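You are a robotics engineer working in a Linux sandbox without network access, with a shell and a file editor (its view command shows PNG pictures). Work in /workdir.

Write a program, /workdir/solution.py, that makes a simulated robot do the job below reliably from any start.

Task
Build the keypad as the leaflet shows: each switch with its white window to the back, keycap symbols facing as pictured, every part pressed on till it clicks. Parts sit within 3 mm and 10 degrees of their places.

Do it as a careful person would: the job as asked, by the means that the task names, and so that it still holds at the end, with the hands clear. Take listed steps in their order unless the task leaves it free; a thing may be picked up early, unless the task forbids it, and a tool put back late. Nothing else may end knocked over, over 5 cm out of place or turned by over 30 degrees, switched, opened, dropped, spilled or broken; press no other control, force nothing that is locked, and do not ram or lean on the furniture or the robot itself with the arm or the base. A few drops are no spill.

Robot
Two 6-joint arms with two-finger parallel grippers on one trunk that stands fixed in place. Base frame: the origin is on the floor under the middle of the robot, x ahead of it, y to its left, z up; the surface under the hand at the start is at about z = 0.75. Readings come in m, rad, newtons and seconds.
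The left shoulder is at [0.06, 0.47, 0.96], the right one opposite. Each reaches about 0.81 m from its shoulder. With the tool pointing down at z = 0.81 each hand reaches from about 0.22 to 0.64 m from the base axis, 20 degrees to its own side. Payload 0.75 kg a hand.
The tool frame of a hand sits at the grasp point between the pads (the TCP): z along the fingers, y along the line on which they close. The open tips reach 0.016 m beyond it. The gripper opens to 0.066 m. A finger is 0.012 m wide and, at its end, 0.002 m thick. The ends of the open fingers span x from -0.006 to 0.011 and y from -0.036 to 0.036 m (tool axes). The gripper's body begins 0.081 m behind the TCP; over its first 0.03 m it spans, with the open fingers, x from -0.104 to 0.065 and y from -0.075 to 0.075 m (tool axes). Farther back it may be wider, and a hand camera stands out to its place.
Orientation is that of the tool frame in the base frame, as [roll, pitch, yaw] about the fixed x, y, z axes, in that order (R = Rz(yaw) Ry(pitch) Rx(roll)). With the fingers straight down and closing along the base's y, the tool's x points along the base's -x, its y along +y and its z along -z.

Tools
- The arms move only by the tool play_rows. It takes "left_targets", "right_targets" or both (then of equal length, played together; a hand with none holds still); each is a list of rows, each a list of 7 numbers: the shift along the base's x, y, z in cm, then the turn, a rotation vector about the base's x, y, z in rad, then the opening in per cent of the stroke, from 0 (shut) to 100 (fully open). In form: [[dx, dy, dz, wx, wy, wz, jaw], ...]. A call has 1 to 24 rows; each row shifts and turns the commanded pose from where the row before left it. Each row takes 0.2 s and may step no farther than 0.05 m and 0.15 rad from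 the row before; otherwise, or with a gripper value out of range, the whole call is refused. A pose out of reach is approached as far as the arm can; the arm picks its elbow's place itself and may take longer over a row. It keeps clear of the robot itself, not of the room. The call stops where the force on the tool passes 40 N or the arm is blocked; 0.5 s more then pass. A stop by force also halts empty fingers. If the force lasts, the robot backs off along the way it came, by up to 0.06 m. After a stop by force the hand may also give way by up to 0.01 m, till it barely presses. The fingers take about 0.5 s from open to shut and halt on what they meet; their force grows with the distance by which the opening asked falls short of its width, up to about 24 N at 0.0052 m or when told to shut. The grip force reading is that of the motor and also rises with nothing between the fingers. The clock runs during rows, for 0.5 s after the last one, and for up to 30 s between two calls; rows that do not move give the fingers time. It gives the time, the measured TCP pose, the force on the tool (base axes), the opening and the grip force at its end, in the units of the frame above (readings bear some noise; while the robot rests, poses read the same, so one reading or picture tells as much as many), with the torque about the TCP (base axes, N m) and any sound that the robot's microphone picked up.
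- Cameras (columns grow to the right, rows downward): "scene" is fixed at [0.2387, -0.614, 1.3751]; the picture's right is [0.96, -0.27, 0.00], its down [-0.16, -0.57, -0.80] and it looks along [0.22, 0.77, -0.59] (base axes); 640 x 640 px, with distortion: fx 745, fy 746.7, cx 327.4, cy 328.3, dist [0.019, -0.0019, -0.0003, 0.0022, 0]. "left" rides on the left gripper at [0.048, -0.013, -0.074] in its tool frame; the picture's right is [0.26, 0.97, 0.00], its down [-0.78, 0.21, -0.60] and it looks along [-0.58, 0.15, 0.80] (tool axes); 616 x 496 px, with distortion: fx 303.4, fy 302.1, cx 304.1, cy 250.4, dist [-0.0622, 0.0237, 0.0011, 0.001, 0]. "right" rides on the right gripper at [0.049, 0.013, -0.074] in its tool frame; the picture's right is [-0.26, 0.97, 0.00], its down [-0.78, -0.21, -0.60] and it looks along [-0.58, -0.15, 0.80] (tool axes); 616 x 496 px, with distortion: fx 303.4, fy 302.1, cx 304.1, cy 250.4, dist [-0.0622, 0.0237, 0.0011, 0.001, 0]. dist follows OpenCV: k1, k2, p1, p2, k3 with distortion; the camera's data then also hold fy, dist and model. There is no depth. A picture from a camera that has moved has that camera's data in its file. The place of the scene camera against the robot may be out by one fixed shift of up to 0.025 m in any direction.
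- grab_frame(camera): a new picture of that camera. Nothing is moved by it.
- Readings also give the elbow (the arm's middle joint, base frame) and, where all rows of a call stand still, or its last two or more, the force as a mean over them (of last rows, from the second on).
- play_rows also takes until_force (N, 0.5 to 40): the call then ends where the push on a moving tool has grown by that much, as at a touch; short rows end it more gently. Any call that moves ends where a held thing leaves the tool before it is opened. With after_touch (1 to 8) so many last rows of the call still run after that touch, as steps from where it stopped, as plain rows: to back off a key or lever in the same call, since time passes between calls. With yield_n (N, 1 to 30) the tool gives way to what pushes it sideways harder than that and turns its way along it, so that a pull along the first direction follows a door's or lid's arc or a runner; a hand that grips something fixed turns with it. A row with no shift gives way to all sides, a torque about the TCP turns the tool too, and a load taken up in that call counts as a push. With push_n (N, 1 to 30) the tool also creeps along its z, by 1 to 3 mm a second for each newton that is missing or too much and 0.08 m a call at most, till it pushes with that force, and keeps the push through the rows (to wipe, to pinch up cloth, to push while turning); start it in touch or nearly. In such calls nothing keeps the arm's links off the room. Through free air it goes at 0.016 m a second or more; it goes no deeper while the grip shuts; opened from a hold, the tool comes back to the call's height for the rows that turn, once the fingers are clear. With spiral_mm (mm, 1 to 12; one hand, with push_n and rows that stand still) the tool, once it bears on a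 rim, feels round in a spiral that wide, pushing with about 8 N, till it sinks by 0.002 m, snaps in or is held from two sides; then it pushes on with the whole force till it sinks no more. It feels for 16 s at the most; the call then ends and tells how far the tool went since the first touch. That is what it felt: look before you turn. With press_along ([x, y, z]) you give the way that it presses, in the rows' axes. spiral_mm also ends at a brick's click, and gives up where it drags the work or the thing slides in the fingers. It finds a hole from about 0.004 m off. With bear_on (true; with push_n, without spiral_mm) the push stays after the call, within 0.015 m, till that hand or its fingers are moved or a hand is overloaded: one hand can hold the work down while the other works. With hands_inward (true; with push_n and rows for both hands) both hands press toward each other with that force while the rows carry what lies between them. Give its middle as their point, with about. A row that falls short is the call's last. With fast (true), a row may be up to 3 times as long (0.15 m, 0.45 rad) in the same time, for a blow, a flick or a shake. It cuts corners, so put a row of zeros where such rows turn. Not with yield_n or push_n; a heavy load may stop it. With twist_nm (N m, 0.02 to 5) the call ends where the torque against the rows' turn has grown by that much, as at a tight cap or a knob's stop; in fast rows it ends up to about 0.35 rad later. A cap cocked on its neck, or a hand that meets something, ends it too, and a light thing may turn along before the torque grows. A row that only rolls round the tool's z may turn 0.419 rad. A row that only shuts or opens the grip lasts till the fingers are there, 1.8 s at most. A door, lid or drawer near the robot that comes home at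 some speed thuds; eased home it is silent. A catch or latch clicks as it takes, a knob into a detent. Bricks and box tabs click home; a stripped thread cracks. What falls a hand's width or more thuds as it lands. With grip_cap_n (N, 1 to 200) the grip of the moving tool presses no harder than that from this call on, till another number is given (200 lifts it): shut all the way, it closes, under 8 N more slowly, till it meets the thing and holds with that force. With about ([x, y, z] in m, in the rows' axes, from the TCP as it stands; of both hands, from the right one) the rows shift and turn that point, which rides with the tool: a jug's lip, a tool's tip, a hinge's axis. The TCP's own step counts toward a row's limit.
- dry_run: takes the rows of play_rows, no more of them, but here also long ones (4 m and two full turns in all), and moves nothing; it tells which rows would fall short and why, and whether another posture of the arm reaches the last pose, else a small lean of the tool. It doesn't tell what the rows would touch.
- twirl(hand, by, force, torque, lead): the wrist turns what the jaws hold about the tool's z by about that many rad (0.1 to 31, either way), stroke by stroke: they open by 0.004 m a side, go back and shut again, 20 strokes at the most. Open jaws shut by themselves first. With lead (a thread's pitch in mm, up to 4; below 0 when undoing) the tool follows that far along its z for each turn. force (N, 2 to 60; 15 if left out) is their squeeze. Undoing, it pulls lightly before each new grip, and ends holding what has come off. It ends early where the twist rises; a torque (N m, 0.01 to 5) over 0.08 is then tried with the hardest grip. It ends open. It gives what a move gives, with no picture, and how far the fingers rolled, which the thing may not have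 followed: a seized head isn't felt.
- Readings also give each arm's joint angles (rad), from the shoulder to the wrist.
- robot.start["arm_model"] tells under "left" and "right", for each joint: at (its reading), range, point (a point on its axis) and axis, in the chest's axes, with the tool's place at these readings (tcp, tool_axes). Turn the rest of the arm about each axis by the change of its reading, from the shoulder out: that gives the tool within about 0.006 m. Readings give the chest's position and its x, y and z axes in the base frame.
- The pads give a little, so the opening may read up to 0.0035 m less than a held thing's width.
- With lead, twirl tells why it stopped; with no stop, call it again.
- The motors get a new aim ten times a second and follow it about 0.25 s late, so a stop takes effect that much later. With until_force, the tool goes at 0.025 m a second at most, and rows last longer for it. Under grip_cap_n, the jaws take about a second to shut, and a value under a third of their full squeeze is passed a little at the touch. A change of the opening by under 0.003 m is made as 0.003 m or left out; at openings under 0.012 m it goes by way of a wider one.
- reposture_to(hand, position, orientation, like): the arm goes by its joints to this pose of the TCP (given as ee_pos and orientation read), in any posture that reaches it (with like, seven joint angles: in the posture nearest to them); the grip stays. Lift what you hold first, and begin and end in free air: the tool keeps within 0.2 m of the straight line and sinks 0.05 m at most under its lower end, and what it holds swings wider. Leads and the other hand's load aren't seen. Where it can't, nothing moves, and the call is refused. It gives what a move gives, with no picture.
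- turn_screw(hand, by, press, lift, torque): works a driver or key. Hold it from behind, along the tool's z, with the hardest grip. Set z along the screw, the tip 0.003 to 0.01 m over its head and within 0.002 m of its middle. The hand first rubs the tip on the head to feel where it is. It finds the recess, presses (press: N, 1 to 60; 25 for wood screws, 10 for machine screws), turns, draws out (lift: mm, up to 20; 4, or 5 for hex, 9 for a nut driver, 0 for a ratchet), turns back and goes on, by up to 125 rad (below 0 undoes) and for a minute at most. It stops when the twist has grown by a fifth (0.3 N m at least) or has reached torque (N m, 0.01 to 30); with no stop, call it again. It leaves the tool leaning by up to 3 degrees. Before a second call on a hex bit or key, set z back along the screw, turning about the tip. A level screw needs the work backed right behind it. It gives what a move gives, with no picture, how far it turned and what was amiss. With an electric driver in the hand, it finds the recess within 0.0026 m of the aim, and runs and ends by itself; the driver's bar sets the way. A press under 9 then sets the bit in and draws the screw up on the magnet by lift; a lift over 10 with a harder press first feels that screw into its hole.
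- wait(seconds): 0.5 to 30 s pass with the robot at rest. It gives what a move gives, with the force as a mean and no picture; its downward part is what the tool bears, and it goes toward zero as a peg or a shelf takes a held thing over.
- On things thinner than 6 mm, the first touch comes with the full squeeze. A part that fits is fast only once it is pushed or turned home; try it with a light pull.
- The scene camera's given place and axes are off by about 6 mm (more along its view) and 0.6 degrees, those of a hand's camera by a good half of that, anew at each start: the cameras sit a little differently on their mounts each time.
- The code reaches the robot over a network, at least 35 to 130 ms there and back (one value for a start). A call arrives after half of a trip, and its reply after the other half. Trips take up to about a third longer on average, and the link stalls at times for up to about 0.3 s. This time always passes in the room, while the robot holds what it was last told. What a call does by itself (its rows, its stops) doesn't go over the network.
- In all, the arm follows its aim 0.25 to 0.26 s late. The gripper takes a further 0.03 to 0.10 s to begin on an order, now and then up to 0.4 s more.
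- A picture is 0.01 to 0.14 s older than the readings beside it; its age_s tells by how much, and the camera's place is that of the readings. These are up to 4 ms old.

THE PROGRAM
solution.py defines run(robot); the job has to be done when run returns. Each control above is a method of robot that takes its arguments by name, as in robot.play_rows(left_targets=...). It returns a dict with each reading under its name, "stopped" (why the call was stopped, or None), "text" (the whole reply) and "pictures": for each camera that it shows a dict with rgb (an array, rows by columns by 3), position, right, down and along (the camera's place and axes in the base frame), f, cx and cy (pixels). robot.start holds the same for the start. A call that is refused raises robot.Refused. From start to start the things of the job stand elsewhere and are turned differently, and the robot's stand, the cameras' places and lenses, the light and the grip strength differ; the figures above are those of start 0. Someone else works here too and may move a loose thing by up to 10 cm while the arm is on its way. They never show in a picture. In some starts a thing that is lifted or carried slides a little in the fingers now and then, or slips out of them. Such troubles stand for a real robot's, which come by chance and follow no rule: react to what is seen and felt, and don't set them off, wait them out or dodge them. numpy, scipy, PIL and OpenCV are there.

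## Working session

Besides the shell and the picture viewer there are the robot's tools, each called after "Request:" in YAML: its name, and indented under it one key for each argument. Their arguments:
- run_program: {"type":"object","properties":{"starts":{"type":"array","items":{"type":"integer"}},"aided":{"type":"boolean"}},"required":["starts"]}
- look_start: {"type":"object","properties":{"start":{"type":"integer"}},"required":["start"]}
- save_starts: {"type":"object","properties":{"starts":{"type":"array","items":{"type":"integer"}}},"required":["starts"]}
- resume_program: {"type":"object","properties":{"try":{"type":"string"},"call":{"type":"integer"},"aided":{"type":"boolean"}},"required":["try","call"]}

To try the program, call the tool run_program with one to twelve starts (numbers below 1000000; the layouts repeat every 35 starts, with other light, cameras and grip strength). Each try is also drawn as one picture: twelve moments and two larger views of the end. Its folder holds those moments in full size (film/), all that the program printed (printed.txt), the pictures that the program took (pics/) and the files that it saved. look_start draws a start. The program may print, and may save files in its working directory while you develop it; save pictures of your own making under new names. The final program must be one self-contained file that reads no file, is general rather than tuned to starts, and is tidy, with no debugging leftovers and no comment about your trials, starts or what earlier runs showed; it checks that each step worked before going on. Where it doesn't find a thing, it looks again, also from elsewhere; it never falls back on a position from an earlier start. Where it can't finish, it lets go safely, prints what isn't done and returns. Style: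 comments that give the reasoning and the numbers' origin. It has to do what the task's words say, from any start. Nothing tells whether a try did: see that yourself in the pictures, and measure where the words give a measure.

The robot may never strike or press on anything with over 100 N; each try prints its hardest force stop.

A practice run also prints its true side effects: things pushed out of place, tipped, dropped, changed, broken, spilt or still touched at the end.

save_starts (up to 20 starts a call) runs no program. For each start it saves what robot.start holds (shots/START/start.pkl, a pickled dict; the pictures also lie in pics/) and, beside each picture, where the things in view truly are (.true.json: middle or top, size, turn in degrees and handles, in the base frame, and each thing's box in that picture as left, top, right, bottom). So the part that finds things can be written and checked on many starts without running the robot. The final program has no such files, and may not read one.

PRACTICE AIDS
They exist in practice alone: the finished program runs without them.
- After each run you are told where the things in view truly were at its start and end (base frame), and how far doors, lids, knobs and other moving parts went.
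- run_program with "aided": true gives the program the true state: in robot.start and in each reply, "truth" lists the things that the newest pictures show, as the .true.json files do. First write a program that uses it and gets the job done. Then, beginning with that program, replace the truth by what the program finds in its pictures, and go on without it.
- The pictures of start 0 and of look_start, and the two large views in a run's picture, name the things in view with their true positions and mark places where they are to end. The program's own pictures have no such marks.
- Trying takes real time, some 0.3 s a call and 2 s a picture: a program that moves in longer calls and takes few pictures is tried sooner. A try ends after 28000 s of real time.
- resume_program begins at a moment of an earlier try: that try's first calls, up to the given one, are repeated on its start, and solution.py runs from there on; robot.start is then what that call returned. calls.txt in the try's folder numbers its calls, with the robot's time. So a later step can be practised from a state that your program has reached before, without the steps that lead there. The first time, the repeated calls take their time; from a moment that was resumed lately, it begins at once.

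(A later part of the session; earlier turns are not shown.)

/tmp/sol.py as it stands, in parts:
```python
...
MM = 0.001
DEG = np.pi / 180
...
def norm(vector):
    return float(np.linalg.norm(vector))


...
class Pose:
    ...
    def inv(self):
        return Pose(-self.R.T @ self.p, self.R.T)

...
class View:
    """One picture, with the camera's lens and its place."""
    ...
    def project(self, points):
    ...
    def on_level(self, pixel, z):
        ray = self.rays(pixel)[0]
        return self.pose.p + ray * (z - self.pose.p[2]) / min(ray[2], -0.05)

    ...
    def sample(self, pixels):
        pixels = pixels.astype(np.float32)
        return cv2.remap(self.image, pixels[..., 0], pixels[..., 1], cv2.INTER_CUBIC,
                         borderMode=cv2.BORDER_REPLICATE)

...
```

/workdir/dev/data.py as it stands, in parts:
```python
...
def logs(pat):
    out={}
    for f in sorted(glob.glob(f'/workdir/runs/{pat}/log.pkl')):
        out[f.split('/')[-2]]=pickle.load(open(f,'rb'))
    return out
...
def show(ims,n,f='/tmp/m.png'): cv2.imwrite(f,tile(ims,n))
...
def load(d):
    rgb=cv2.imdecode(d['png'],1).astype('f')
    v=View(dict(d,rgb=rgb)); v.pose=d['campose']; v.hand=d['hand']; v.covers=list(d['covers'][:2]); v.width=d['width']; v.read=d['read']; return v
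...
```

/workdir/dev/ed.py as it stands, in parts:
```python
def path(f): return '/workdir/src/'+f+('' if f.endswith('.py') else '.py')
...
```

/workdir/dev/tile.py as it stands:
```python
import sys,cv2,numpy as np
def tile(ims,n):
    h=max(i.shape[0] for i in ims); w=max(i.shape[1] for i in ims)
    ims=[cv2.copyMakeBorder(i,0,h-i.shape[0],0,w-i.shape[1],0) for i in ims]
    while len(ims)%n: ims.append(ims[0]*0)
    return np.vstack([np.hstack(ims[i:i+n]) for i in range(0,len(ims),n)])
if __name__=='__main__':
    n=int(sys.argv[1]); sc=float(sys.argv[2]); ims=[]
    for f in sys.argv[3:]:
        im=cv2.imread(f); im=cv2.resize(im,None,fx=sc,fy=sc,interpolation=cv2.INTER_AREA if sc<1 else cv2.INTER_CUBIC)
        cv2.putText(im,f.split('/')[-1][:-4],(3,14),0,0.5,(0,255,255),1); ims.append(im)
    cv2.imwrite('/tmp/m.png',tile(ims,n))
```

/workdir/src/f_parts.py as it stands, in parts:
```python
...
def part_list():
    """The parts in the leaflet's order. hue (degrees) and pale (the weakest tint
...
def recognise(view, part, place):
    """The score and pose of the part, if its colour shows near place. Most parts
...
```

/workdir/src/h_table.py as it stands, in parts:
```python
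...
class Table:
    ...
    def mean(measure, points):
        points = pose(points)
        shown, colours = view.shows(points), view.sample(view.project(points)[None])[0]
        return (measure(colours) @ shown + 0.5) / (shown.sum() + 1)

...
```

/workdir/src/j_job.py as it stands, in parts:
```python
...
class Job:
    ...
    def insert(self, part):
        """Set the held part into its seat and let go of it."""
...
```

```bash
cd /workdir && cat src/d_vision.py src/e_hand.py; cat dev/watch.py dev/wrapper.py; ls dev
```

```text
from c_shapes import *  #DEV
# ---------------------------------------------------------------- pictures

HIDDEN = 255


class View:
    """One picture, with the camera's lens and its place."""

    def __init__(self, picture):
        self.rgb = picture["rgb"]
        self.image = cv2.GaussianBlur(self.rgb.astype(np.float32), (0, 0), 0.6)
        self.size = np.array(self.rgb.shape[1::-1])
        self.focal = np.array([picture["f"], picture["fy"]])
        self.centre = np.array([picture["cx"], picture["cy"]])
        self.dist = np.array(picture["dist"], float)
        axes = np.array([picture["right"], picture["down"], picture["along"]]).T
        self.pose = Pose(picture["position"], Rotation.from_matrix(axes).as_matrix())
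        self.covers = []
        self.grain = float(np.median(np.abs(self.rgb - self.image)) / np.median(self.image) * 100)

    def project(self, points):
        local = (np.asarray(points) - self.pose.p) @ self.pose.R
        x, y = np.moveaxis(local[..., :2] / np.maximum(local[..., 2:], 1e-3), -1, 0)
        k1, k2, p1, p2 = self.dist[:4]
        # The lens formula holds only within the picture, where r2 stays under 2.5.
        r2 = np.minimum(x * x + y * y, 2.5)
        gain = 1 + r2 * (k1 + k2 * r2) + 2 * np.clip(p1 * y + p2 * x, -0.02, 0.02)
        return np.stack([x * gain + p2 * r2, y * gain + p1 * r2], -1) * self.focal + self.centre

    def rays(self, pixels):
        flat = ((np.asarray(pixels, float) - self.centre) / self.focal).reshape(-1, 1, 2)
        flat = cv2.undistortPoints(flat, np.eye(3), self.dist)[:, 0]
        rays = np.c_[flat, np.ones(len(flat))] @ self.pose.R.T
        return rays / np.linalg.norm(rays, axis=1, keepdims=True)

    def on_level(self, pixel, z):
        ray = self.rays(pixel)[0]
        return self.pose.p + ray * (z - self.pose.p[2]) / min(ray[2], -0.05)

    def beside(self, pixel, place):
        """The point that shows at pixel and lies nearest to place."""
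        ray = self.rays(pixel)[0]
        return self.pose.p + ray * (ray @ (place - self.pose.p))

    def sample(self, pixels):
        pixels = pixels.astype(np.float32)
        return cv2.remap(self.image, pixels[..., 0], pixels[..., 1], cv2.INTER_CUBIC,
                         borderMode=cv2.BORDER_REPLICATE)

    def inside(self, pixels, margin=3):
        return np.all((pixels >= margin) & (pixels < self.size - margin), -1)

    def shows(self, points):
        """Whether each point is in the picture and not behind a finger."""
        pixels = self.project(np.atleast_2d(points))
        hidden = [any(cv2.pointPolygonTest(cover, tuple(pixel), False) > 0 for cover in self.covers)
                  for pixel in pixels]
        return np.squeeze(self.inside(pixels) & ~np.array(hidden))


def paint(canvas, corners, value):
    cv2.fillPoly(canvas, [np.round(np.clip(corners, -2e4, 2e4) * 16).astype(np.int32)],
                 value, shift=4)


def draw(view, items, origin, size, zoom=1):
    """Surface labels of items, a list of (shape, pose), in a window of the view;
    also their looks, and the faces drawn as (item, face, label)."""
    canvas = np.zeros((size[1] * zoom, size[0] * zoom), np.uint8)
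    looks, drawn = [NOTHING], []
    for n, (shape, pose) in enumerate(items):
        corners = (view.project(pose(shape.points)) - origin + 0.5) * zoom - 0.5
        for i in shape.facing(pose.inv()(view.pose.p)):
            label = shape.labels[i] + len(looks) - 1
            paint(canvas, corners[shape.faces[i]], label)
            drawn.append((n, i, label))
        looks += shape.looks[1:]
    return canvas, np.array(looks), drawn


def window(view, items, margin):
    pixels = view.project(np.vstack([pose(shape.points) for shape, pose in items]))
    low = np.clip(pixels.min(0) - margin, 0, view.size - 2).astype(int)
    high = np.clip(pixels.max(0) + margin, low + 2, view.size).astype(int)
    return low, high - low


class Outline:
    """Points along the edges of items that the view should show, every 2 pixels."""

    def __init__(self, view, items, covers):
        # The first item bears the others, of which the nearer hide the farther.
        items = items[:1] + sorted(items[1:], key=lambda item: -norm(item[1].p - view.pose.p))
        origin, size = window(view, items, 6)
        zoom = 3 if size.max() < 200 else 2
        canvas, looks, drawn = draw(view, items, origin, size, zoom)
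        for cover in covers:
            corners = (cover - origin + 0.5) * zoom - 0.5
            paint(canvas, corners, HIDDEN)
            cv2.polylines(canvas, [corners.astype(np.int32)], True, HIDDEN, 3 * zoom)
        first = np.cumsum([0] + [len(shape.points) for shape, _ in items])
        corners = np.vstack([pose(shape.points) for shape, pose in items])
        faces = [items[n][0].faces[i] + first[n] for n, i, _ in drawn]
        a, b = np.concatenate(faces), np.concatenate([np.roll(f, -1) for f in faces])
        label = np.repeat([d[2] for d in drawn], [len(f) for f in faces])
        pixels = view.project(corners)
        count = np.clip(np.linalg.norm(pixels[a] - pixels[b], axis=1) / 2, 1, 200).astype(int)
        edge = np.repeat(np.arange(len(a)), count)
        share = (np.arange(len(edge)) - (np.cumsum(count) - count)[edge] + 0.5) / count[edge]
        along = (corners[b] - corners[a])[edge]
        points = corners[a][edge] + share[:, None] * along
        at = view.project(points)
        step = view.project(points + 0.01 * along) - at
        normals = step[:, ::-1] * [-1, 1] / np.maximum(np.hypot(*step.T), 1e-9)[:, None]

        def labels(offset):
            spot = ((at + offset * normals - origin + 0.5) * zoom).astype(int)
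            spot = np.clip(spot, 0, size * zoom - 1)
            return canvas[spot[:, 1], spot[:, 0]]

        inner, outer = labels(-0.8), labels(0.8)
        keep = view.inside(at) & (inner == label[edge]) & (outer < inner)
        keep[keep] = TRUST[looks[inner[keep]]] * TRUST[looks[outer[keep]]] > 0
        self.points, self.normals, self.edge = points[keep], normals[keep], edge[keep]
        self.inner, self.outer = looks[inner[keep]], looks[outer[keep]]
        self.ends = (a[edge][keep], b[edge][keep], share[keep])  #DEV


def edge_offsets(view, pixels, normals, edge, reach):
    """How far along its normal the likeliest edge lies from each pixel, and a
    weight from 0 to 1 for how clear that edge is."""
    steps = np.arange(-np.ceil(2 * reach) - 1.5, np.ceil(2 * reach) + 2, 0.5)
    profile = view.sample(pixels[:, None] + steps[None, :, None] * normals[:, None])
    slope = profile[:, 2:] - profile[:, :-2]
    # Grain averages out along an edge.
    total, count = slope.copy(), np.ones(len(edge))
    for k in (1, 2):
        same = edge[k:] == edge[:-k]
        total[k:] += slope[:-k] * same[:, None, None]
        total[:-k] += slope[k:] * same[:, None, None]
        count[k:] += same
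        count[:-k] += same
    strength = np.linalg.norm(total, axis=2) / count[:, None]
    left, mid, right = strength[:, :-2], strength[:, 1:-1], strength[:, 2:]
    offset = steps[2:-2] + 0.25 * (left - right) / np.minimum(left - 2 * mid + right, -1e-6)
    floor = 1.5 + 3.0 / np.sqrt(count)
    clear = mid ** 2 / (mid ** 2 + floor[:, None] ** 2 * 2)
    merit = ((mid >= left) & (mid > right)) * clear * mid ** 0.5 \
        * np.exp(-0.5 * (steps[2:-2] / reach) ** 2)
    rows, best = np.arange(len(edge)), merit.argmax(1)
    found = merit[rows, best] > 0
    return np.where(found, offset[rows, best], 0), clear[rows, best] * found


def slopes(view, points, normals, pivot):
    """Pixels moved along the normals per shift of the points and turn about pivot."""
    local = (points - view.pose.p) @ view.pose.R
    n = normals * view.focal / local[:, 2:]
    shift = np.c_[n, -(n * local[:, :2]).sum(1) / local[:, 2]] @ view.pose.R.T
    return np.c_[shift, np.cross(points - pivot, shift)]


def fit(view, parts, pose, spread, prior=None, reaches=(3, 2, 1.2, 0.8), covers=None,
        axes=np.eye(3)):
    """Move a rigid group, a list of (shape, pose in the group), onto the picture's
    edges. spread (m and rad, along and about axes) is how far it may lie from prior. Gives
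    the pose and the share of its outline that was found."""
    prior = prior or pose
    both = np.kron(np.eye(2), axes)
    stiff = both / np.asarray(spread, float) ** 2 @ both.T
    score = 0.0
    for reach in reaches:
        line = Outline(view, [(shape, pose @ place) for shape, place in parts],
                       view.covers if covers is None else covers)
        if len(line.points) < 12:
            return pose, 0.0
        own = pose.inv()(line.points)
        trust = np.minimum(TRUST[line.inner], TRUST[line.outer])
        for _ in range(2):
            pixels = view.project(pose(own))
            offset, clear = edge_offsets(view, pixels, line.normals, line.edge, reach)
            J = slopes(view, pose(own), line.normals, pose.p)
            step = np.zeros(6)
            for _ in range(4):
                miss = offset - J @ step
                # Neighbouring points err alike, so each counts as good to a pixel only.
                weight = trust * clear / (1 + (miss / (0.5 * reach)) ** 2) ** 2
                step = np.linalg.solve((J.T * weight) @ J + stiff,
                                       J.T @ (weight * offset) + stiff @ prior.minus(pose))
            pose = pose.moved(step[:3], step[3:])
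        score = np.average(clear * np.exp(-0.5 * (miss / 0.6) ** 2), weights=trust)
    fit.last = (line, pixels + offset[:, None] * line.normals, weight, J, stiff)  #DEV
    return pose, float(score)


class Plan:
    """A square of a level plane as the view shows it, rows along x and columns along y."""

    def __init__(self, view, centre, half, cell):
        self.cell = cell
        self.corner = np.asarray(centre) - [half, half, 0]
        steps = np.arange(int(2 * half / cell) + 1)
        self.points = self.place(np.stack(np.meshgrid(steps, steps, indexing="ij"), -1))
        pixels = view.project(self.points).astype(np.float32)
        free = np.ones(view.rgb.shape[:2], np.uint8)
        for cover in view.covers:
            paint(free, cover, 0)
        free = cv2.erode(free, np.ones((7, 7)), borderValue=0)
        ahead = (self.points - view.pose.p) @ view.pose.R[:, 2] > 0.02
        self.seen = ahead & (cv2.remap(free, pixels[..., 0], pixels[..., 1], cv2.INTER_NEAREST) > 0)
        blur = 0.35 * cell * view.focal[0] / (view.pose.p[2] - centre[2])
        self.image = cv2.remap(cv2.GaussianBlur(view.image, (0, 0), blur),
                               pixels[..., 0], pixels[..., 1], cv2.INTER_LINEAR)

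    def place(self, cells):
        cells = np.asarray(cells)
        return self.corner + np.concatenate([cells, 0 * cells[..., :1]], -1) * self.cell


def slide(view, parts, pose, reach):
    """The group moved across the picture, by up to reach (m), to where its outline
    meets the most contrast."""
    line = Outline(view, [(shape, pose @ place) for shape, place in parts], view.covers)
    if len(line.points) < 12:
        return pose
    distance = norm(pose.p - view.pose.p)
    span = min(reach * view.focal[0] / distance, 45)
    steps = np.arange(-int(span / 1.5), int(span / 1.5) + 1) * 1.5
    shifts = np.array(list(itertools.product(steps, steps)))
    some = slice(0, None, 1 + len(line.points) // 150)
    pixels, normals = view.project(line.points[some]) + shifts[:, None], line.normals[some]
    a, b = (np.log(view.sample(pixels + k * normals).clip(0) + 12) for k in (1.5, -1.5))
    trust = np.minimum(TRUST[line.inner], TRUST[line.outer])[some]
    contrast = np.tanh(np.linalg.norm(a - b, axis=2) / 0.4) @ trust
    best = shifts[(contrast * (1 - 0.1 * (shifts ** 2).sum(1) / span ** 2)).argmax()]
    return Pose(view.pose.p + view.rays(view.project(pose.p) + best)[0] * distance, pose.R)


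def silhouette(view, shape, pose):
    return cv2.convexHull(view.project(pose(shape.points)).astype(np.float32))[:, 0]
from d_vision import *  #DEV
# ------------------------------------------------------- the camera's mount

# The hand's frame has the tool's axes, with its origin between the very ends of
# the fingers. A finger is a wedge; these are its corners at the end and 31 mm
# behind it (mm from the gripping face), fitted to pictures of both hands.
FINGER_END = np.array([[5, 1.7, 0], [-5, 1.7, 0], [-5, 0, 0], [5, 0, 0]], float)
FINGER_BACK = np.array([[11.1, 15.4, -31], [-16, 15.4, -31], [-16, 3, -31], [11.1, 3, -31]])
TIPS_IN_TOOL = Pose([0.0025, 0, 0.016])


def finger_section(side, width, back):
    """The corners of the finger on that side (+1, -1), back mm behind its end."""
    corners = FINGER_END + (FINGER_BACK - FINGER_END) * back / 31 + [0, width / 2 / MM, 0]
    return (corners * [1, side, 1])[::side]


def finger_shapes(width):
    return [(Shape().block(finger_section(side, width, 31), finger_section(side, width, 0),
                           DARK, plain=True)
             .block(finger_section(side, width, 37), finger_section(side, width, 31),
                    VAGUE, plain=True), Pose()) for side in (1, -1)]


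def finger_covers(view, hand, width):
    """The outlines of both fingers in the picture, run on to beyond its edge."""
    covers = []
    for side in (1, -1):
        corners = np.vstack([finger_section(side, width, back) for back in (0, 20, 40, 55)])
        pixels = view.project(hand(corners * MM))
        lowest = pixels[pixels[:, 1].argmax()]
        pixels = np.vstack([pixels, lowest + [side * 40, 300], lowest + [side * 900, 300]])
        covers.append(cv2.convexHull(pixels.astype(np.float32))[:, 0])
    return covers


def find_fingers(view, hand, width):
    """Where the hand is against its camera, which sits up to a centimetre off on
    its mount: the shift with the most dark inside and light outside, then edges."""
    shapes = finger_shapes(width)
    line = Outline(view, [(shape, hand) for shape, _ in shapes], [])
    steps = np.arange(-13, 14) * MM
    shifts = np.array(list(itertools.product(steps, steps[4:-4], steps))) @ hand.R.T
    pixels = view.project(line.points[::3] + shifts[:, None])
    outside, inside = (np.log(view.sample(pixels + k * line.normals[::3]).mean(2).clip(0) + 10)
                       for k in (2.5, -2.5))
    contrast = np.clip(outside - inside, -0.3, 0.3).mean(1)
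    fits = []
    for _ in range(5):
        best = shifts[contrast.argmax()]
        contrast[np.linalg.norm(shifts - best, axis=1) < 3.5 * MM] = -1
        fits.append(fit(view, shapes, hand.moved(best), [5 * MM] * 3 + [0.3 * DEG] * 3,
                        hand, (3, 1.5, 1), []))
    return max(fits, key=lambda result: result[1])[0]
"""Development wrapper: runs the job with logs (out.txt, trace.txt, log.pkl)."""
import sys,os,time,pickle,traceback; sys.path.insert(0,'/workdir/src'); sys.path.insert(0,'/workdir/dev')
import j_job
from j_job import *
np.set_printoptions(precision=1,suppress=True,linewidth=200)
def nm(n): return n.replace('key switch','switch').replace('keycap','cap').replace('volume ','').replace('keypad ','')
class Watch:
    def __init__(s,robot):
        s.T={}; s.log=[]; s.f=open('out.txt','w'); s.tf=open('trace.txt','w'); s.t=0; s.calls=0
        s.truth(robot.start.get('truth')); j_job.note=s.note
        w=s
        def trace(h,rows,r):
            w.t=r['t']; print('   #',h.side[0],len(rows),np.sum(rows,0)[:3]*10,'->',h.pose.p*1000,'F',h.force,'w',round(h.width*1000,1),'aim-q',(h.aim-h.q)*1000,(r["stopped"] or "")[:80],[l[:150] for l in r["text"].splitlines() if "reach" in l or "short" in l] or "",[l for l in r['text'].splitlines() if l.startswith('heard')] or '',file=w.tf,flush=True)
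        Arm.trace=trace
        Hand.saw=staticmethod(s.saw)
    def truth(s,t):
        if t: s.T.update({nm(x['name']):x for x in t})
    def saw(s,h,v,pic,truth):
        s.truth(truth)
        png=cv2.imencode('.png',np.clip(np.round(v.rgb),0,255).astype('uint8'))[1]
        if len(s.log)>=12: s.flush(s.log[-12])
        s.log.append(dict(pic,rgb=None,png=png,truth=dict(s.T),width=v.width,side=h.side,view=v,gains=h.gains,notes=[],held=h.held and h.held.name,held_at=h.held_at and Pose(h.held_at.p,h.held_at.R)))
    def rel(s,p):
        if p.name not in s.T or 'case' not in s.T: return ''
        c=s.T['case']; t=s.T[p.name]; c=Pose(c['centre'],rot_z(c['yaw']*DEG))
        return f"TRUE {(c.inv()(np.array(t['centre']))*1000-[0,0,5]-p.seat.p*1000*[1,1,0])} y{wrap(t['yaw']*DEG-c.yaw)/DEG:.0f} T{t['tilt']}"
    def err(s,p,pose):
        if pose is None: return 'none'
        o=f"{pose.p*1000} y{pose.yaw/DEG:.0f} T{pose.tilt/DEG:.0f}"
        t=s.T.get(p.name)
        if t: o+=f" ERR {(pose.p-t['centre'])*1000-[0,0,5*(p.kind=='case')]} y{wrap(pose.yaw-t['yaw']*DEG)/DEG:.0f} T{t['tilt']}"
        return o
    def note(s,what,*a):
        def yl(R): return f"y{np.arctan2(-R[0,1],R[1,1])/DEG:.0f}/l{np.arcsin(-R[2,0])/DEG:.0f}"
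        if what in('spot','track'):
            s.log[-1]['notes'].append((what,a[0].name,a[1],a[2],a[0].pose)); a=(a[0].name,round(a[1],2),s.err(a[0],a[2]))
        elif what=='in hand':
            s.log[-1]['notes'].append((what,a[0].name,a[1],a[3],None)); r=a[2].hand.inv()@a[3]
            a=(a[0].name,round(a[1],2),r.p*1000,rotvec(r.R@DOWN)[:2]/DEG if abs(wrap(Pose(R=r.R@DOWN).yaw))<1.6 else rotvec(r.R@pointing(np.pi))[:2]/DEG)
        elif what=='gauge': a=(a[1].p*1000,rotvec(a[1].R)/DEG,s.rel(a[0]),'F',a[2])
        elif what=='inspect': a=(a[0].name,round(a[1],2),a[2].p*1000,rotvec(a[2].R)/DEG,s.rel(a[0]))
        elif what=='SEATED': a=(a[0].name,s.rel(a[0]))
        elif what=='ferry': a=(a[0].name,round(a[1],1))+((a[2].side,yl(a[3]),'->',a[4]*1000,yl(a[5])) if a[1]<1e9 else ())
        elif what=='survey':
            j=a[0]; t=j.plan.table; o=[f"leaflet {t.leaflet:.3f}"]
            for p in j.plan.loose+[j.case]:
                tr=s.T.get(p.name); o.append(p.name.replace(' switch','S').replace(' cap','C')+':'+','.join(f"{norm((l-tr['centre'])[:2])*1000:.0f}" if tr else str(l[:2]*1000) for l in p.leads))
            a=o; s.log[-1]['table']=dict(top=t.top,bare=t.bare.copy(),around=t.around.astype('f2'))
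        a=[x.name if isinstance(x,Part) else round(float(x),2) if isinstance(x,(float,np.floating)) else np.array(x) if isinstance(x,list) and x and isinstance(x[0],float) else x for x in a]
        for f in (s.f,s.tf): print(f"{s.t:.0f}s v{len(s.log)-1}",what,*a,file=f,flush=True)
    def flush(s,d):
        v=d.pop('view',None)
        if v: d.update(campose=v.pose,hand=v.hand,read=v.read,covers=v.covers)
    def done(s):
        import resource; s.note('MB',resource.getrusage(0).ru_maxrss//1024)
        for d in s.log: s.flush(d)
        pickle.dump(s.log,open('log.pkl','wb'))
def run(robot):
    w=Watch(robot)
    try: j_job.run(robot)
    except Exception: w.note('CRASH',traceback.format_exc()); print('CRASH',traceback.format_exc()[-200:])
    finally: w.done()
import sys; sys.path.insert(0,'/workdir/dev'); from watch import run
__pycache__
an1.py
an2.py
an3.py
arm0.py
bench.py
bias.py
body.py
build.py
bundle.py
cam0.py
cov.py
cr.py
data.py
ed.py
findcase0.py
gl.py
good1.py
good2.py
good3.py
ih.py
k.sh
kb.sh
kin.py
last.py
lay.py
ld.py
map.py
mask.py
mech.py
models.py
mont.py
o.sh
ov.py
plot.py
pm.py
reg.py
resume.py
rk.py
sheet.py
slips.py
sliptest.py
smoke.py
stirs.py
sunk.py
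tile.py
tr.sh
v.py
watch.py
wrapper.py
```

```bash
cd /workdir && cat dev/ld.py dev/bench.py dev/resume.py; ls runs/*/log.pkl | wc -l; ls runs/*/log.pkl | sed 's/runs.//; s/.log.pkl//' | tr '\n' ' '; nproc; sed -n 1,144p src/g_robot.py
```

```text
"""ld.py RUNS: rank and merit of the true lead for every part in the first survey."""
import sys; sys.path.insert(0,'/workdir/dev')
from data import *
from j_job import *
for pat in sys.argv[1:]:
  for f in sorted(glob.glob(f'/workdir/runs/{pat}/log.pkl')):
    L=pickle.load(open(f,'rb')); n=min(i for i,d in enumerate(L) if 'table' in d)+1; V=[]
    for d in L[:n]:
        v=load(d); v.image*=[e['gains'] for e in L if e['side']==d['side']][-1]/d['gains']; V.append(v)
    t=Table(V); T=L[n]['truth']; o=[]; tk=[]
    for p in part_list():
        if p.name not in T: o.append(p.name+' unseen'); continue
        l=leads(V,p,t,tk if p.hue is None else []); tk+=l[:1]; e=[norm((x-T[p.name]['centre'])[:2]) for x in l]; k=next((i for i,x in enumerate(e) if x<.03),-1)
        if k or p.name=='knob': o.append(f"{p.name} rank {k} {np.round(leads.last[:4],2).tolist()} z{T[p.name]['centre'][2]}")
        if k<0: o.append(str([[round(m,2) for m,q in sightings(v,p,t) if norm((q-T[p.name]['centre'])[:2])<.03] if v.shows(np.array(T[p.name]['centre'])) else '-' for v in V]))
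    print(f.split('/')[-2],*o)
"""Where the planner would build, on one logged survey per layout."""
import sys,time,glob,os; sys.path.insert(0,'/workdir/dev')
from data import *
from j_job import *
from multiprocessing import Pool
def prep(f):
    out='/tmp/bench_%s.pkl'%f.split('/')[3]
    if not os.path.exists(out):
        L=pickle.load(open(f,'rb')); n=[i for i,d in enumerate(L) if 'table' in d][0]+1; V=[]
        for d in L[:n]:
            v=load(d); v.image*=[e['gains'] for e in L if e['side']==d['side']][-1]/d['gains']; V.append(v)
        T={}
        for d in L[:n+2]: T={**d['truth'],**T}
        pickle.dump((V,T),open(out,'wb'))
    return pickle.load(open(out,'rb'))
def job(f):
    V,T=prep(f)
    class R: start=pickle.load(open('/workdir/shots/0/start.pkl','rb'))
    j=Job(R); j.plan.table=Table(V)
    for p in j.parts+[j.case]:
        t=T.get(p.name)
        if t: p.pose=Pose(np.array(t['centre'])+[0,0,.005*(p is j.case)],rot_z(t['yaw']*DEG))
    return j
def one(a):
    lay,f=a; j=job(f); pl=j.plan; t=pl.table; res=[]
    for h in j.hands:
        pl.builder=h; far=sum(h.span(p.pose.p)>.62 for p in j.parts if p.pose)
        here=pl.bench_cost(h,j.case.pose); m=pl.ferry(j.hands,j.case)
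        stay=here<1.5 or here<min(m[0]+1,15)
        res.append((far/2+min(here,m[0]+1),h.side[0],'stay' if stay else 'move',j.case.pose.p if stay else m[3],here if stay else m[0],h))
    c,s,what,p,cost,h=min(res,key=lambda r:r[0])
    front=t.front
    return f"{lay:2d} {s} {what} ({p[0]*1000:.0f},{p[1]*1000:.0f}) c{cost:.1f} span{h.span(p)*1000:.0f} front{front*1000:.0f} brink{(p[0]-front)*1000:.0f}"
def runs():
    R={}
    for f in sorted(glob.glob('/workdir/runs/0[234]*/log.pkl')):
        if int(f.split('/')[3][:3])>=27 and os.path.getsize(f)>3e6 and not f.split('/')[3].startswith(('042','044','045')): R[int(f.split('start')[1].split('/')[0])%35]=f
    return sorted(R.items())
if __name__=='__main__':
    with Pool(6) as P: o=P.map(one,runs())
    for i in range(0,len(o),2): print('   |   '.join(x.ljust(58) for x in o[i:i+2]))
"""Resume harness: DONE parts are taken as fitted; the case's pose comes from CASE."""
import sys; sys.path.insert(0,'/workdir/dev')
import watch
from watch import *
def make(done,case,upto=7):
    def run(robot):
        pics={s:robot.grab_frame(camera=s)['pictures'][s] for s in('left','right')}
        st=dict(robot.play_rows(left_targets=[[0,0,0,0,0,0,100]],right_targets=[[0,0,0,0,0,0,100]])); st['pictures']=pics
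        class R:
            start=st; play_rows=robot.play_rows; grab_frame=robot.grab_frame
        w=Watch(R)
        try:
            j=Job(R); j.case.fitted=j.parts[:done]; j.plan.loose=j.parts[done:]
            j.case.pose=Pose([case[0],case[1],.772],rot_z(case[2]*DEG)); j.parts=j.parts[done:upto]
            j.build(); j.finish()
        except Exception: w.note('CRASH',traceback.format_exc()); print('CRASH',traceback.format_exc()[-300:])
        finally: w.done()
    return run
113
004_start10 005_start10 005_start16 005_start25 005_start45 006_start16 007_start19 008_start10 008_start25 009_start10 010_start10 011_start11 011_start18 011_start21 011_start22 011_start25 011_start27 011_start32 011_start34 011_start35 011_start36 011_start8 011_start9 012_start23 014_start93 015_start93 017_start10 017_start128 017_start163 018_start163 019_start198 021_start163 021_start233 022_start268 022_start303 022_start338 022_start373 024_start443 025_start478 025_start513 026_start51 026_start56 027_start47 027_start58 029_start39 029_start42 029_start47 029_start58 031_start47 031_start58 032_start55 032_start59 032_start70 032_start71 033_start38 033_start40 033_start43 033_start44 033_start62 034_start38 034_start43 034_start44 034_start53 034_start62 036_start105 036_start74 036_start90 036_start91 036_start94 037_start107 037_start116 037_start118 037_start119 037_start120 037_start122 038_start124 038_start127 038_start131 038_start133 038_start134 038_start135 038_start136 038_start137 041_start124 041_start138 041_start139 041_start44 041_start62 041_start70 042_start62 043_start138 043_start140 043_start141 043_start142 043_start143 043_start144 043_start145 043_start62 046_start141 046_start146 046_start147 046_start148 046_start149 046_start62 047_start149 047_start150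 047_start151 047_start152 047_start153 047_start154 047_start155 047_start156 047_start157 2
from f_parts import *  #DEV
from b_arm import *  #DEV
# ---------------------------------------------------- an arm with its camera


class Hand(Arm):
    """An arm that is told where its fingertips should truly be.

    The hand leans up to 7 degrees from its reading. That lean stays nearly the
    same when seen from the shoulder, so it is learnt once and turned with the arm."""

    def __init__(self, robot, side):
        super().__init__(robot, side)
        self.lean, self.rise = np.zeros(3), 0.0
        self.camera_in_tool = self.read.inv() @ View(robot.start["pictures"][side]).pose
        self.camera = TIPS_IN_TOOL.inv() @ self.camera_in_tool
        self.gains, self.frames = np.ones(3), 1
        self.calibrated = False
        self.held, self.held_at, self.held_width = None, None, 0.0

    def heading(self, place):
        return rot_z(np.arctan2(*(place - self.shoulder)[1::-1]))

    def span(self, place):
        return np.linalg.norm((place - self.shoulder)[..., :2], axis=-1)

    def height_error(self, lean, axis):
        """Most of the lean is in the wrist, so it lifts or lowers a slanting tool as if
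        about a point 0.14 behind it (fitted to the heights at which things were seen)."""
        return (self.rise + 0.14 * np.cross(lean, axis)[2]) * UP

    def truly(self, read):
        lean = self.heading(read.p) @ self.lean
        return read.moved(self.height_error(lean, read.R[:, 2]), lean) @ TIPS_IN_TOOL

    def as_read(self, pose):
        tool = pose @ TIPS_IN_TOOL.inv()
        lean = self.heading(tool.p) @ self.lean
        return tool.moved(-self.height_error(lean, rot(-lean) @ tool.R[:, 2]), -lean)

    @property
    def pose(self):
        return self.truly(self.read)

    def holds(self):
        return self.held is not None and self.width > 0.65 * self.held_width

    def posture(self, pose):
        return self.joints(self.as_read(pose))

    def way(self, poses):
        """The postures by which go() passes through poses."""
        stops = [self.q] + [self.posture(pose) for pose in poses]
        return [q for a, b in zip(stops, stops[1:]) for q in self.route(a, b, 0.03)]

    def go(self, *poses, **how):
        self.move(*[self.as_read(pose) for pose in poses], **how)

    def joint_step(self, shift, yaw=0.0):
        """The change of posture for a move of a few millimetres. The waist and elbow
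        stick and then jump, so they rest; the wrist aims the tips, at 0.3 degrees a mm."""
        joints, rows = [1, 3, 4, 5], [0, 1, 2, 5]
        here = self.truly(self.forward(self.q))
        J = np.array([self.truly(self.forward(self.q + 1e-4 * np.eye(6)[j])).minus(here)
                      for j in joints]).T / 1e-4
        step = np.zeros(6)
        step[joints] = np.linalg.solve(J[rows], np.r_[shift, yaw])
        return step

    def nudge(self, pose, **how):
        miss = pose.minus(self.pose)
        self.move(self.forward(self.q + self.joint_step(miss[:3], miss[5])), **how)

    def reach(self, pose, within=0.6 * MM, height=1.0 * MM):
        """Repeat short moves till the fingertips are near their place. They come
        from above, since the shoulder jumps by millimetres when it turns back."""
        for _ in range(6):
            miss = pose.minus(self.pose)
            if self.bears():
                break
            if norm(miss[:2]) > 5 * MM or norm(miss[3:5]) > 2.5 * DEG:
                self.go(pose.moved(min(max(-miss[2], 0), 3 * MM) * UP), stride=0.006)
            elif abs(miss[2]) > height:
                self.nudge(pose.moved(0.5 * height * UP), stride=0.004)
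            elif norm(miss[:2]) > within or abs(miss[5]) > 1.5 * DEG:
                self.nudge(pose.moved(-miss[2] * UP), stride=0.004)
            else:
                break

    def touch(self, pose, way, depths):
        """Go to each of these depths (mm) beyond pose till the tool stays behind. In most
        postures the arm then bears with some 10 N, too little to tell from friction."""
        for depth in depths:
            goal = pose.moved(depth * MM * way)
            self.go(goal, stride=0.003, free=False)
            if self.pose.p[2] - goal.p[2] > 2.5 * MM or self.bears():
                return

    def place_view(self, view):
        view.hand = self.truly(view.read)
        view.pose = view.hand @ self.camera
        view.covers = finger_covers(view, view.hand, view.width)
        if view.load:
            view.covers.append(silhouette(view, view.load[0], view.hand @ view.load[1]))
        return view

    def look(self, frames=1):
        """A picture; the mean of several frames has less grain."""
        replies = [self.robot.grab_frame(camera=self.side) for _ in range(frames)]
        for reply in replies:
            self.listen(reply)
        pictures = [reply["pictures"][self.side] for reply in replies]
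        rgb = np.mean([picture["rgb"] for picture in pictures], 0) * self.gains
        view = View(dict(pictures[-1], rgb=rgb))
        view.read, view.width = view.pose @ self.camera_in_tool.inv(), self.width
        view.load = self.held and (self.held.shape, self.held_at)
        self.read, self.q = view.read, self.joints(view.read)
        self.place_view(view)
        if hasattr(self, "saw"): self.saw(self, view, pictures[-1], replies[-1].get("truth"))  #DEV
        return view

    def calibrate(self, views):
        """Learn the camera's mount, colour cast and grain from views of the table. In
        the mean of pictures from several places only the fingers stay sharp."""
        blend = copy.copy(views[0])
        blend.image = np.mean([view.image for view in views], 0)
        hand = find_fingers(blend, blend.hand, blend.width)
        self.camera = hand.inv() @ blend.pose
        spots = np.array(list(itertools.product(np.arange(0.28, 0.5, 0.01),
                                                np.arange(-0.1, 0.25, 0.01), [TABLE])))
        wood = np.vstack([view.sample(view.project(spots)[None])[0][view.shows(spots)]
                          for view in map(self.place_view, views)]) + 1
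        self.gains = WOOD_RGB / np.median(wood / wood.mean(1, keepdims=True), 0) / WOOD_RGB.mean()
        for view in views:
            view.image *= self.gains
        self.frames = int(np.clip(np.median([view.grain for view in views]) / 0.55, 1, 3))
        self.calibrated = True

    def level(self, view, case):
        """Learn the lean and height error from the case, which lies level on the table."""
        before = view.pose.inv() @ case
        self.lean = self.lean + self.heading(view.read.p).T @ swing(case.R[:, 2], UP)
        self.rise += TABLE + CASE_HEIGHT - (self.place_view(view).pose @ before).p[2]
        return self.place_view(view).pose @ before
```

```bash
cd /workdir && cat dev/data.py; cat > dev/bore0.py <<'E'
"""Collect views of the loose knob from the logs."""
import sys; sys.path.insert(0,'/workdir/dev')
from data import *
from j_job import *
out=[]
for f in sorted(glob.glob('/workdir/runs/0[234]*/log.pkl')):
    if int(f.split('/')[3][:3])<27: continue
    try: L=pickle.load(open(f,'rb'))
    except Exception as e: print(f,e); continue
    for i,d in enumerate(L):
        for n in d['notes']:
            if n[1]=='knob' and n[0] in('spot','track') and n[3] is not None and n[2]>0.9:
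                out.append((f.split('/')[3],i,n[0],n[2],n[3],{k:v for k,v in d.items() if k not in('table',)}))
pickle.dump(out,open('/tmp/knobs.pkl','wb')); print(len(out))
E
python dev/bore0.py
```

```text
import sys; sys.path.insert(0,'/workdir/src'); sys.path.insert(0,'/workdir/dev')
import pickle,glob,numpy as np,cv2
from tile import tile
np.set_printoptions(precision=1,suppress=True,linewidth=170)
def logs(pat):
    out={}
    for f in sorted(glob.glob(f'/workdir/runs/{pat}/log.pkl')):
        out[f.split('/')[-2]]=pickle.load(open(f,'rb'))
    return out
def tr(d,name): return next((t for t in d['truth'] if t['name']==name),None)
def show(ims,n,f='/tmp/m.png'): cv2.imwrite(f,tile(ims,n))
def label(im,t): im=np.ascontiguousarray(im); cv2.putText(im,t,(2,11),0,0.4,(0,255,255),1); return im
from d_vision import *
def overlay(view,items,zoom=3,half=None,gam=.7,covers=None,pts=None):
    o,s=window(view,items,10)
    if half: o=(o+s//2-half); s=np.array([2*half,2*half])
    M=np.array([[zoom,0,(0.5-o[0])*zoom-.5],[0,zoom,(0.5-o[1])*zoom-.5]],float)
    im=cv2.warpAffine(view.rgb[:,:,::-1].astype('f'),M,tuple(int(v) for v in s*zoom),flags=cv2.INTER_CUBIC)
    im=(255*np.clip(im/max(np.percentile(im,99.7),1),0,1)**gam).astype('uint8')
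    line=Outline(view,items,view.covers if covers is None else covers)
    for u in (view.project(line.points)-o+.5)*zoom-.5:
        cv2.circle(im,(int(u[0]*16),int(u[1]*16)),9 if zoom<4 else 14,(255,255,0),-1,cv2.LINE_AA,4)
    return im
def load(d):
    rgb=cv2.imdecode(d['png'],1).astype('f')
    v=View(dict(d,rgb=rgb)); v.pose=d['campose']; v.hand=d['hand']; v.covers=list(d['covers'][:2]); v.width=d['width']; v.read=d['read']; return v
def runlog(pat): return pickle.load(open(sorted(glob.glob(f'/workdir/runs/{pat}/log.pkl'))[-1],'rb'))
346
```

```bash
cd /workdir && cat runs/049_start174/pics/464_left.json | head -40; cat > dev/bore1.py <<'E'
import sys; sys.path.insert(0,'/workdir/dev')
from data import *
from j_job import *
K=pickle.load(open('/tmp/knobs.pkl','rb'))
knob=part_list()[-1]
def face(view,pose,n=56):
    end=np.sign(pose.inv()(view.pose.p)[2])
    g=np.linspace(-14,14,n); P=np.stack([*np.meshgrid(g,g),np.full((n,n),7.7*end)],-1)*MM
    px=view.project(pose(P.reshape(-1,3))).reshape(n,n,2)
    im=view.sample(px); r=np.hypot(P[...,0],P[...,1])/MM
    e=pose.inv()(view.pose.p); cos=abs(e[2]-end*.0077)/norm(e)
    return im,r,end,cos
ims=[]
for run,i,w,s,pose,d in K:
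    v=load(d); im,r,end,cos=face(v,pose); b=im.mean(2)
    ring_=np.median(b[(r>4.5)&(r<8)]); c=b[r<2].mean()
    t=d['truth'].get('knob',{}).get('tilt','?')
    show_=(255*np.clip(im[:,:,::-1]/80,0,1)**.6).astype('uint8'); show_=cv2.resize(show_,(84,84))
    cv2.putText(show_,f"{run[9:]} {pose.tilt/DEG:.0f}/{t}",(1,9),0,.3,(0,255,255),1); cv2.putText(show_,f"{c:.0f}/{ring_:.0f} c{cos*10:.0f}",(1,81),0,.3,(0,255,255),1)
    ims.append(show_)
show(ims,22,'/tmp/m.png')
E
python dev/bore1.py
```

```text
{"position": [0.2825, 0.2259, 0.8893], "right": [0.6676, 0.7445, 0.0164], "down": [0.5907, -0.5428, 0.5971], "along": [0.4534, -0.3889, -0.802], "f": 303.4, "cx": 304.1, "cy": 250.4, "fy": 302.1, "dist": [-0.0622, 0.0237, 0.0011, 0.001, 0], "model": "radial", "age_s": 0.092}
```

View /tmp/m.png

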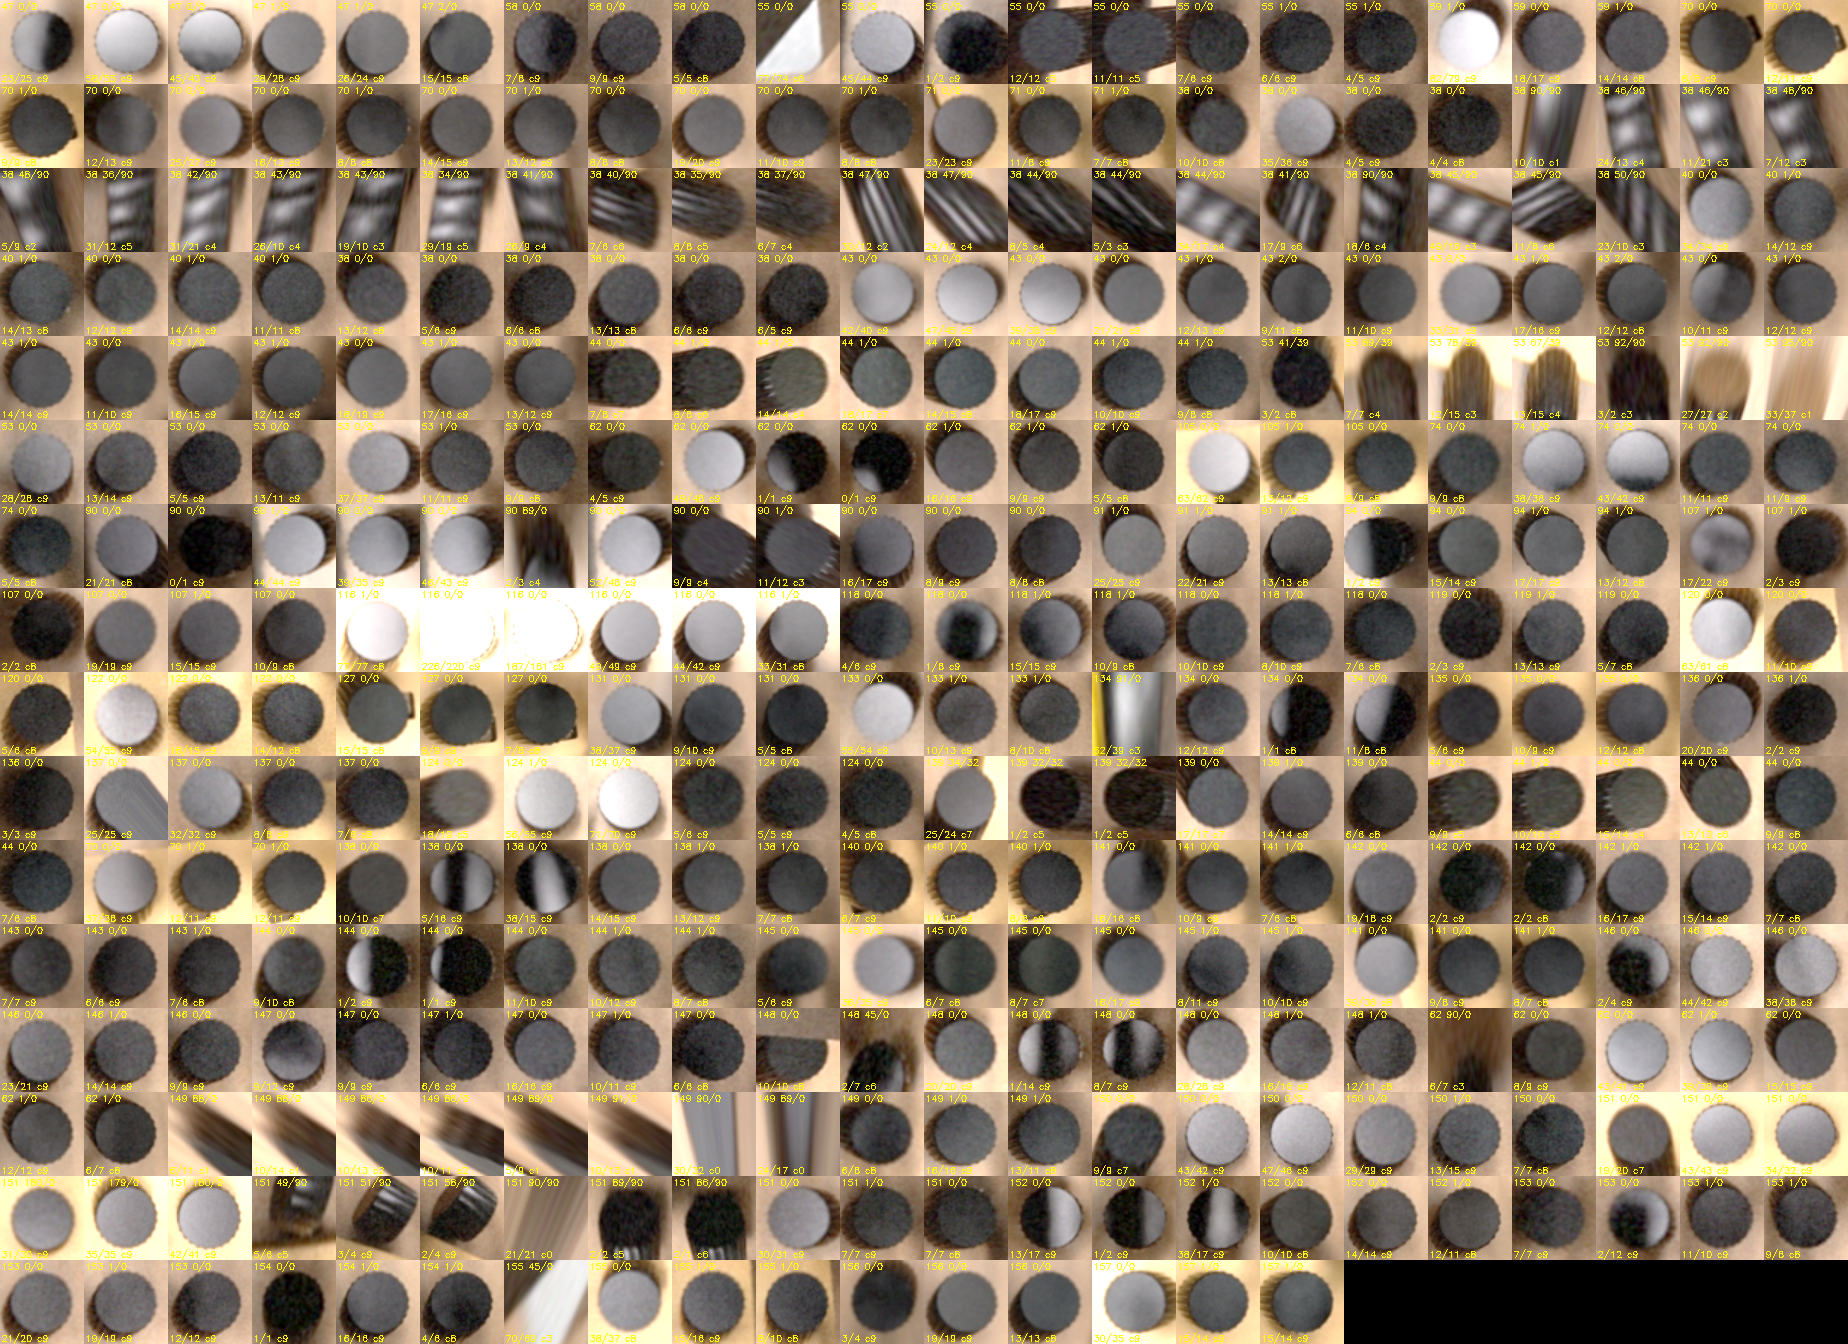

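```bash
cd /workdir && cat > dev/bore2.py <<'E'
"""Fit the knob in the program's own pictures of a run, and keep the views."""
import sys,json,os; sys.path.insert(0,'/workdir/dev')
from data import *
from j_job import *
knob=part_list()[-1]; out=[]
fs=sorted(glob.glob('/workdir/runs/049_start174/pics/*_left.png'),key=lambda f:int(os.path.basename(f).split('_')[0]))
for f in fs:
    n=int(os.path.basename(f).split('_')[0])
    if n<438: continue
    d=json.load(open(f[:-3]+'json')); rgb=cv2.imread(f)[:,:,::-1].astype('f')
    v=View(dict(d,rgb=rgb))
    # open fingers only: the gap between them is light
    g=v.image.mean(2)
    if np.median(g[300:330,200:240])<18 and np.median(g[330:360,420:460])<18 and np.median(g[185:205,295:315])<25 and np.median(g[200:215,240:270])<18: continue
    b=cv2.GaussianBlur(g,(0,0),7)[100:235,245:365]; y,x=np.unravel_index(b.argmin(),b.shape)
    s,p=recognise(v,knob,v.on_level([x+245,y+100],.758))
    if p is not None and s>.9: out.append((n,s,p,dict(d,rgb=rgb))); print(n,round(s,2),round(p.tilt/DEG),end=' | ')
pickle.dump(out,open('/tmp/k174.pkl','wb'))
E
python dev/bore2.py
```

```text
442 1.51 93 | 444 1.52 88 | 446 1.44 91 | 462 1.5 0 | 464 1.64 0 | 466 1.5 1 | 480 1.08 90 | 483 0.93 180 | 494 0.94 180 | 504 1.09 90 | 510 1.04 43 | 523 1.05 89 | 530 0.99 44 | 539 1.1 90 | 545 1.03 45 | 563 1.67 0 | 565 1.62 0 | 567 1.56 1 | 585 0.99 24 | 587 1.07 47 | 594 1.05 89 | 600 0.97 47 | 603 0.96 47 | 609 0.96 46 | 631 0.98 0 | 664 1.66 0 | 666 1.66 0 | 668 1.57 0 | 693 1.03 46 | 708 1.0 48 | 756 1.67 0 | 758 1.62 0 | 760 1.5 0 | 785 0.93 0 | 791 1.0 45 | 794 1.0 180 | 849 1.65 0 | 851 1.64 0 | 853 1.47 0 | 870 0.98 45 | 876 0.94 21 | 885 0.98 45 | 907 0.91 22 | 940 1.63 0 | 942 1.65 0 | 944 1.6 0 | 958 1.02 44 | 960 0.9 180 | 972 1.03 47 | 978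 1.02 46 | 981 0.99 0 | 988 1.0 47 | 994 0.99 21 | 1003 1.09 0 | 1018 0.99 46 | 1036 1.64 0 | 1038 1.6 0 | 1040 1.56 0 | 1062 0.9 87 | 1068 0.98 23 | 1089 0.91 0 | 1095 0.99 44 | 1105 0.98 22 | 1111 1.0 91 | 1120 1.0 43 | 1137 1.68 0 | 1139 1.63 0 | 1141 1.47 0 | 1155 1.08 88 | 1167 0.91 23 | 1173 1.0 46 | 1197 0.99 42 | 1203 0.98 49 | 1213 0.95 0 | 1230 1.66 0 | 1232 1.61 0 | 1234 1.5 1 | 1245 1.1 89 | 1251 1.08 87 | 1257 1.02 44 | 1262 0.91 86 | 1270 0.93 22 | 1279 0.99 43 | 1282 1.04 90 | 1285 1.03 45 | 1288 1.06 90 | 1294 0.97 45 | 1300 0.97 47 | 1303 0.99 43 | 1311 1.01 47 | 1328 1.67 0 | 1330 1.63 1 | 1332 1.48 0 | 1348 0.95 45 | 1351 0.98 43 | 1354 0.92 0 | 1363 1.03 51 | 1369 1.0 42 | 1378 0.99 49 | 1384 1.01 44 | 1393 1.04 47 | 1399 0.91 0 | 1426 1.7 1 | 1428 1.67 1 | 1430 1.47 0 | 1450 0.99 88 | 1456 0.92 21 | 1490 0.94 22 | 1506 0.91 21 | 
```

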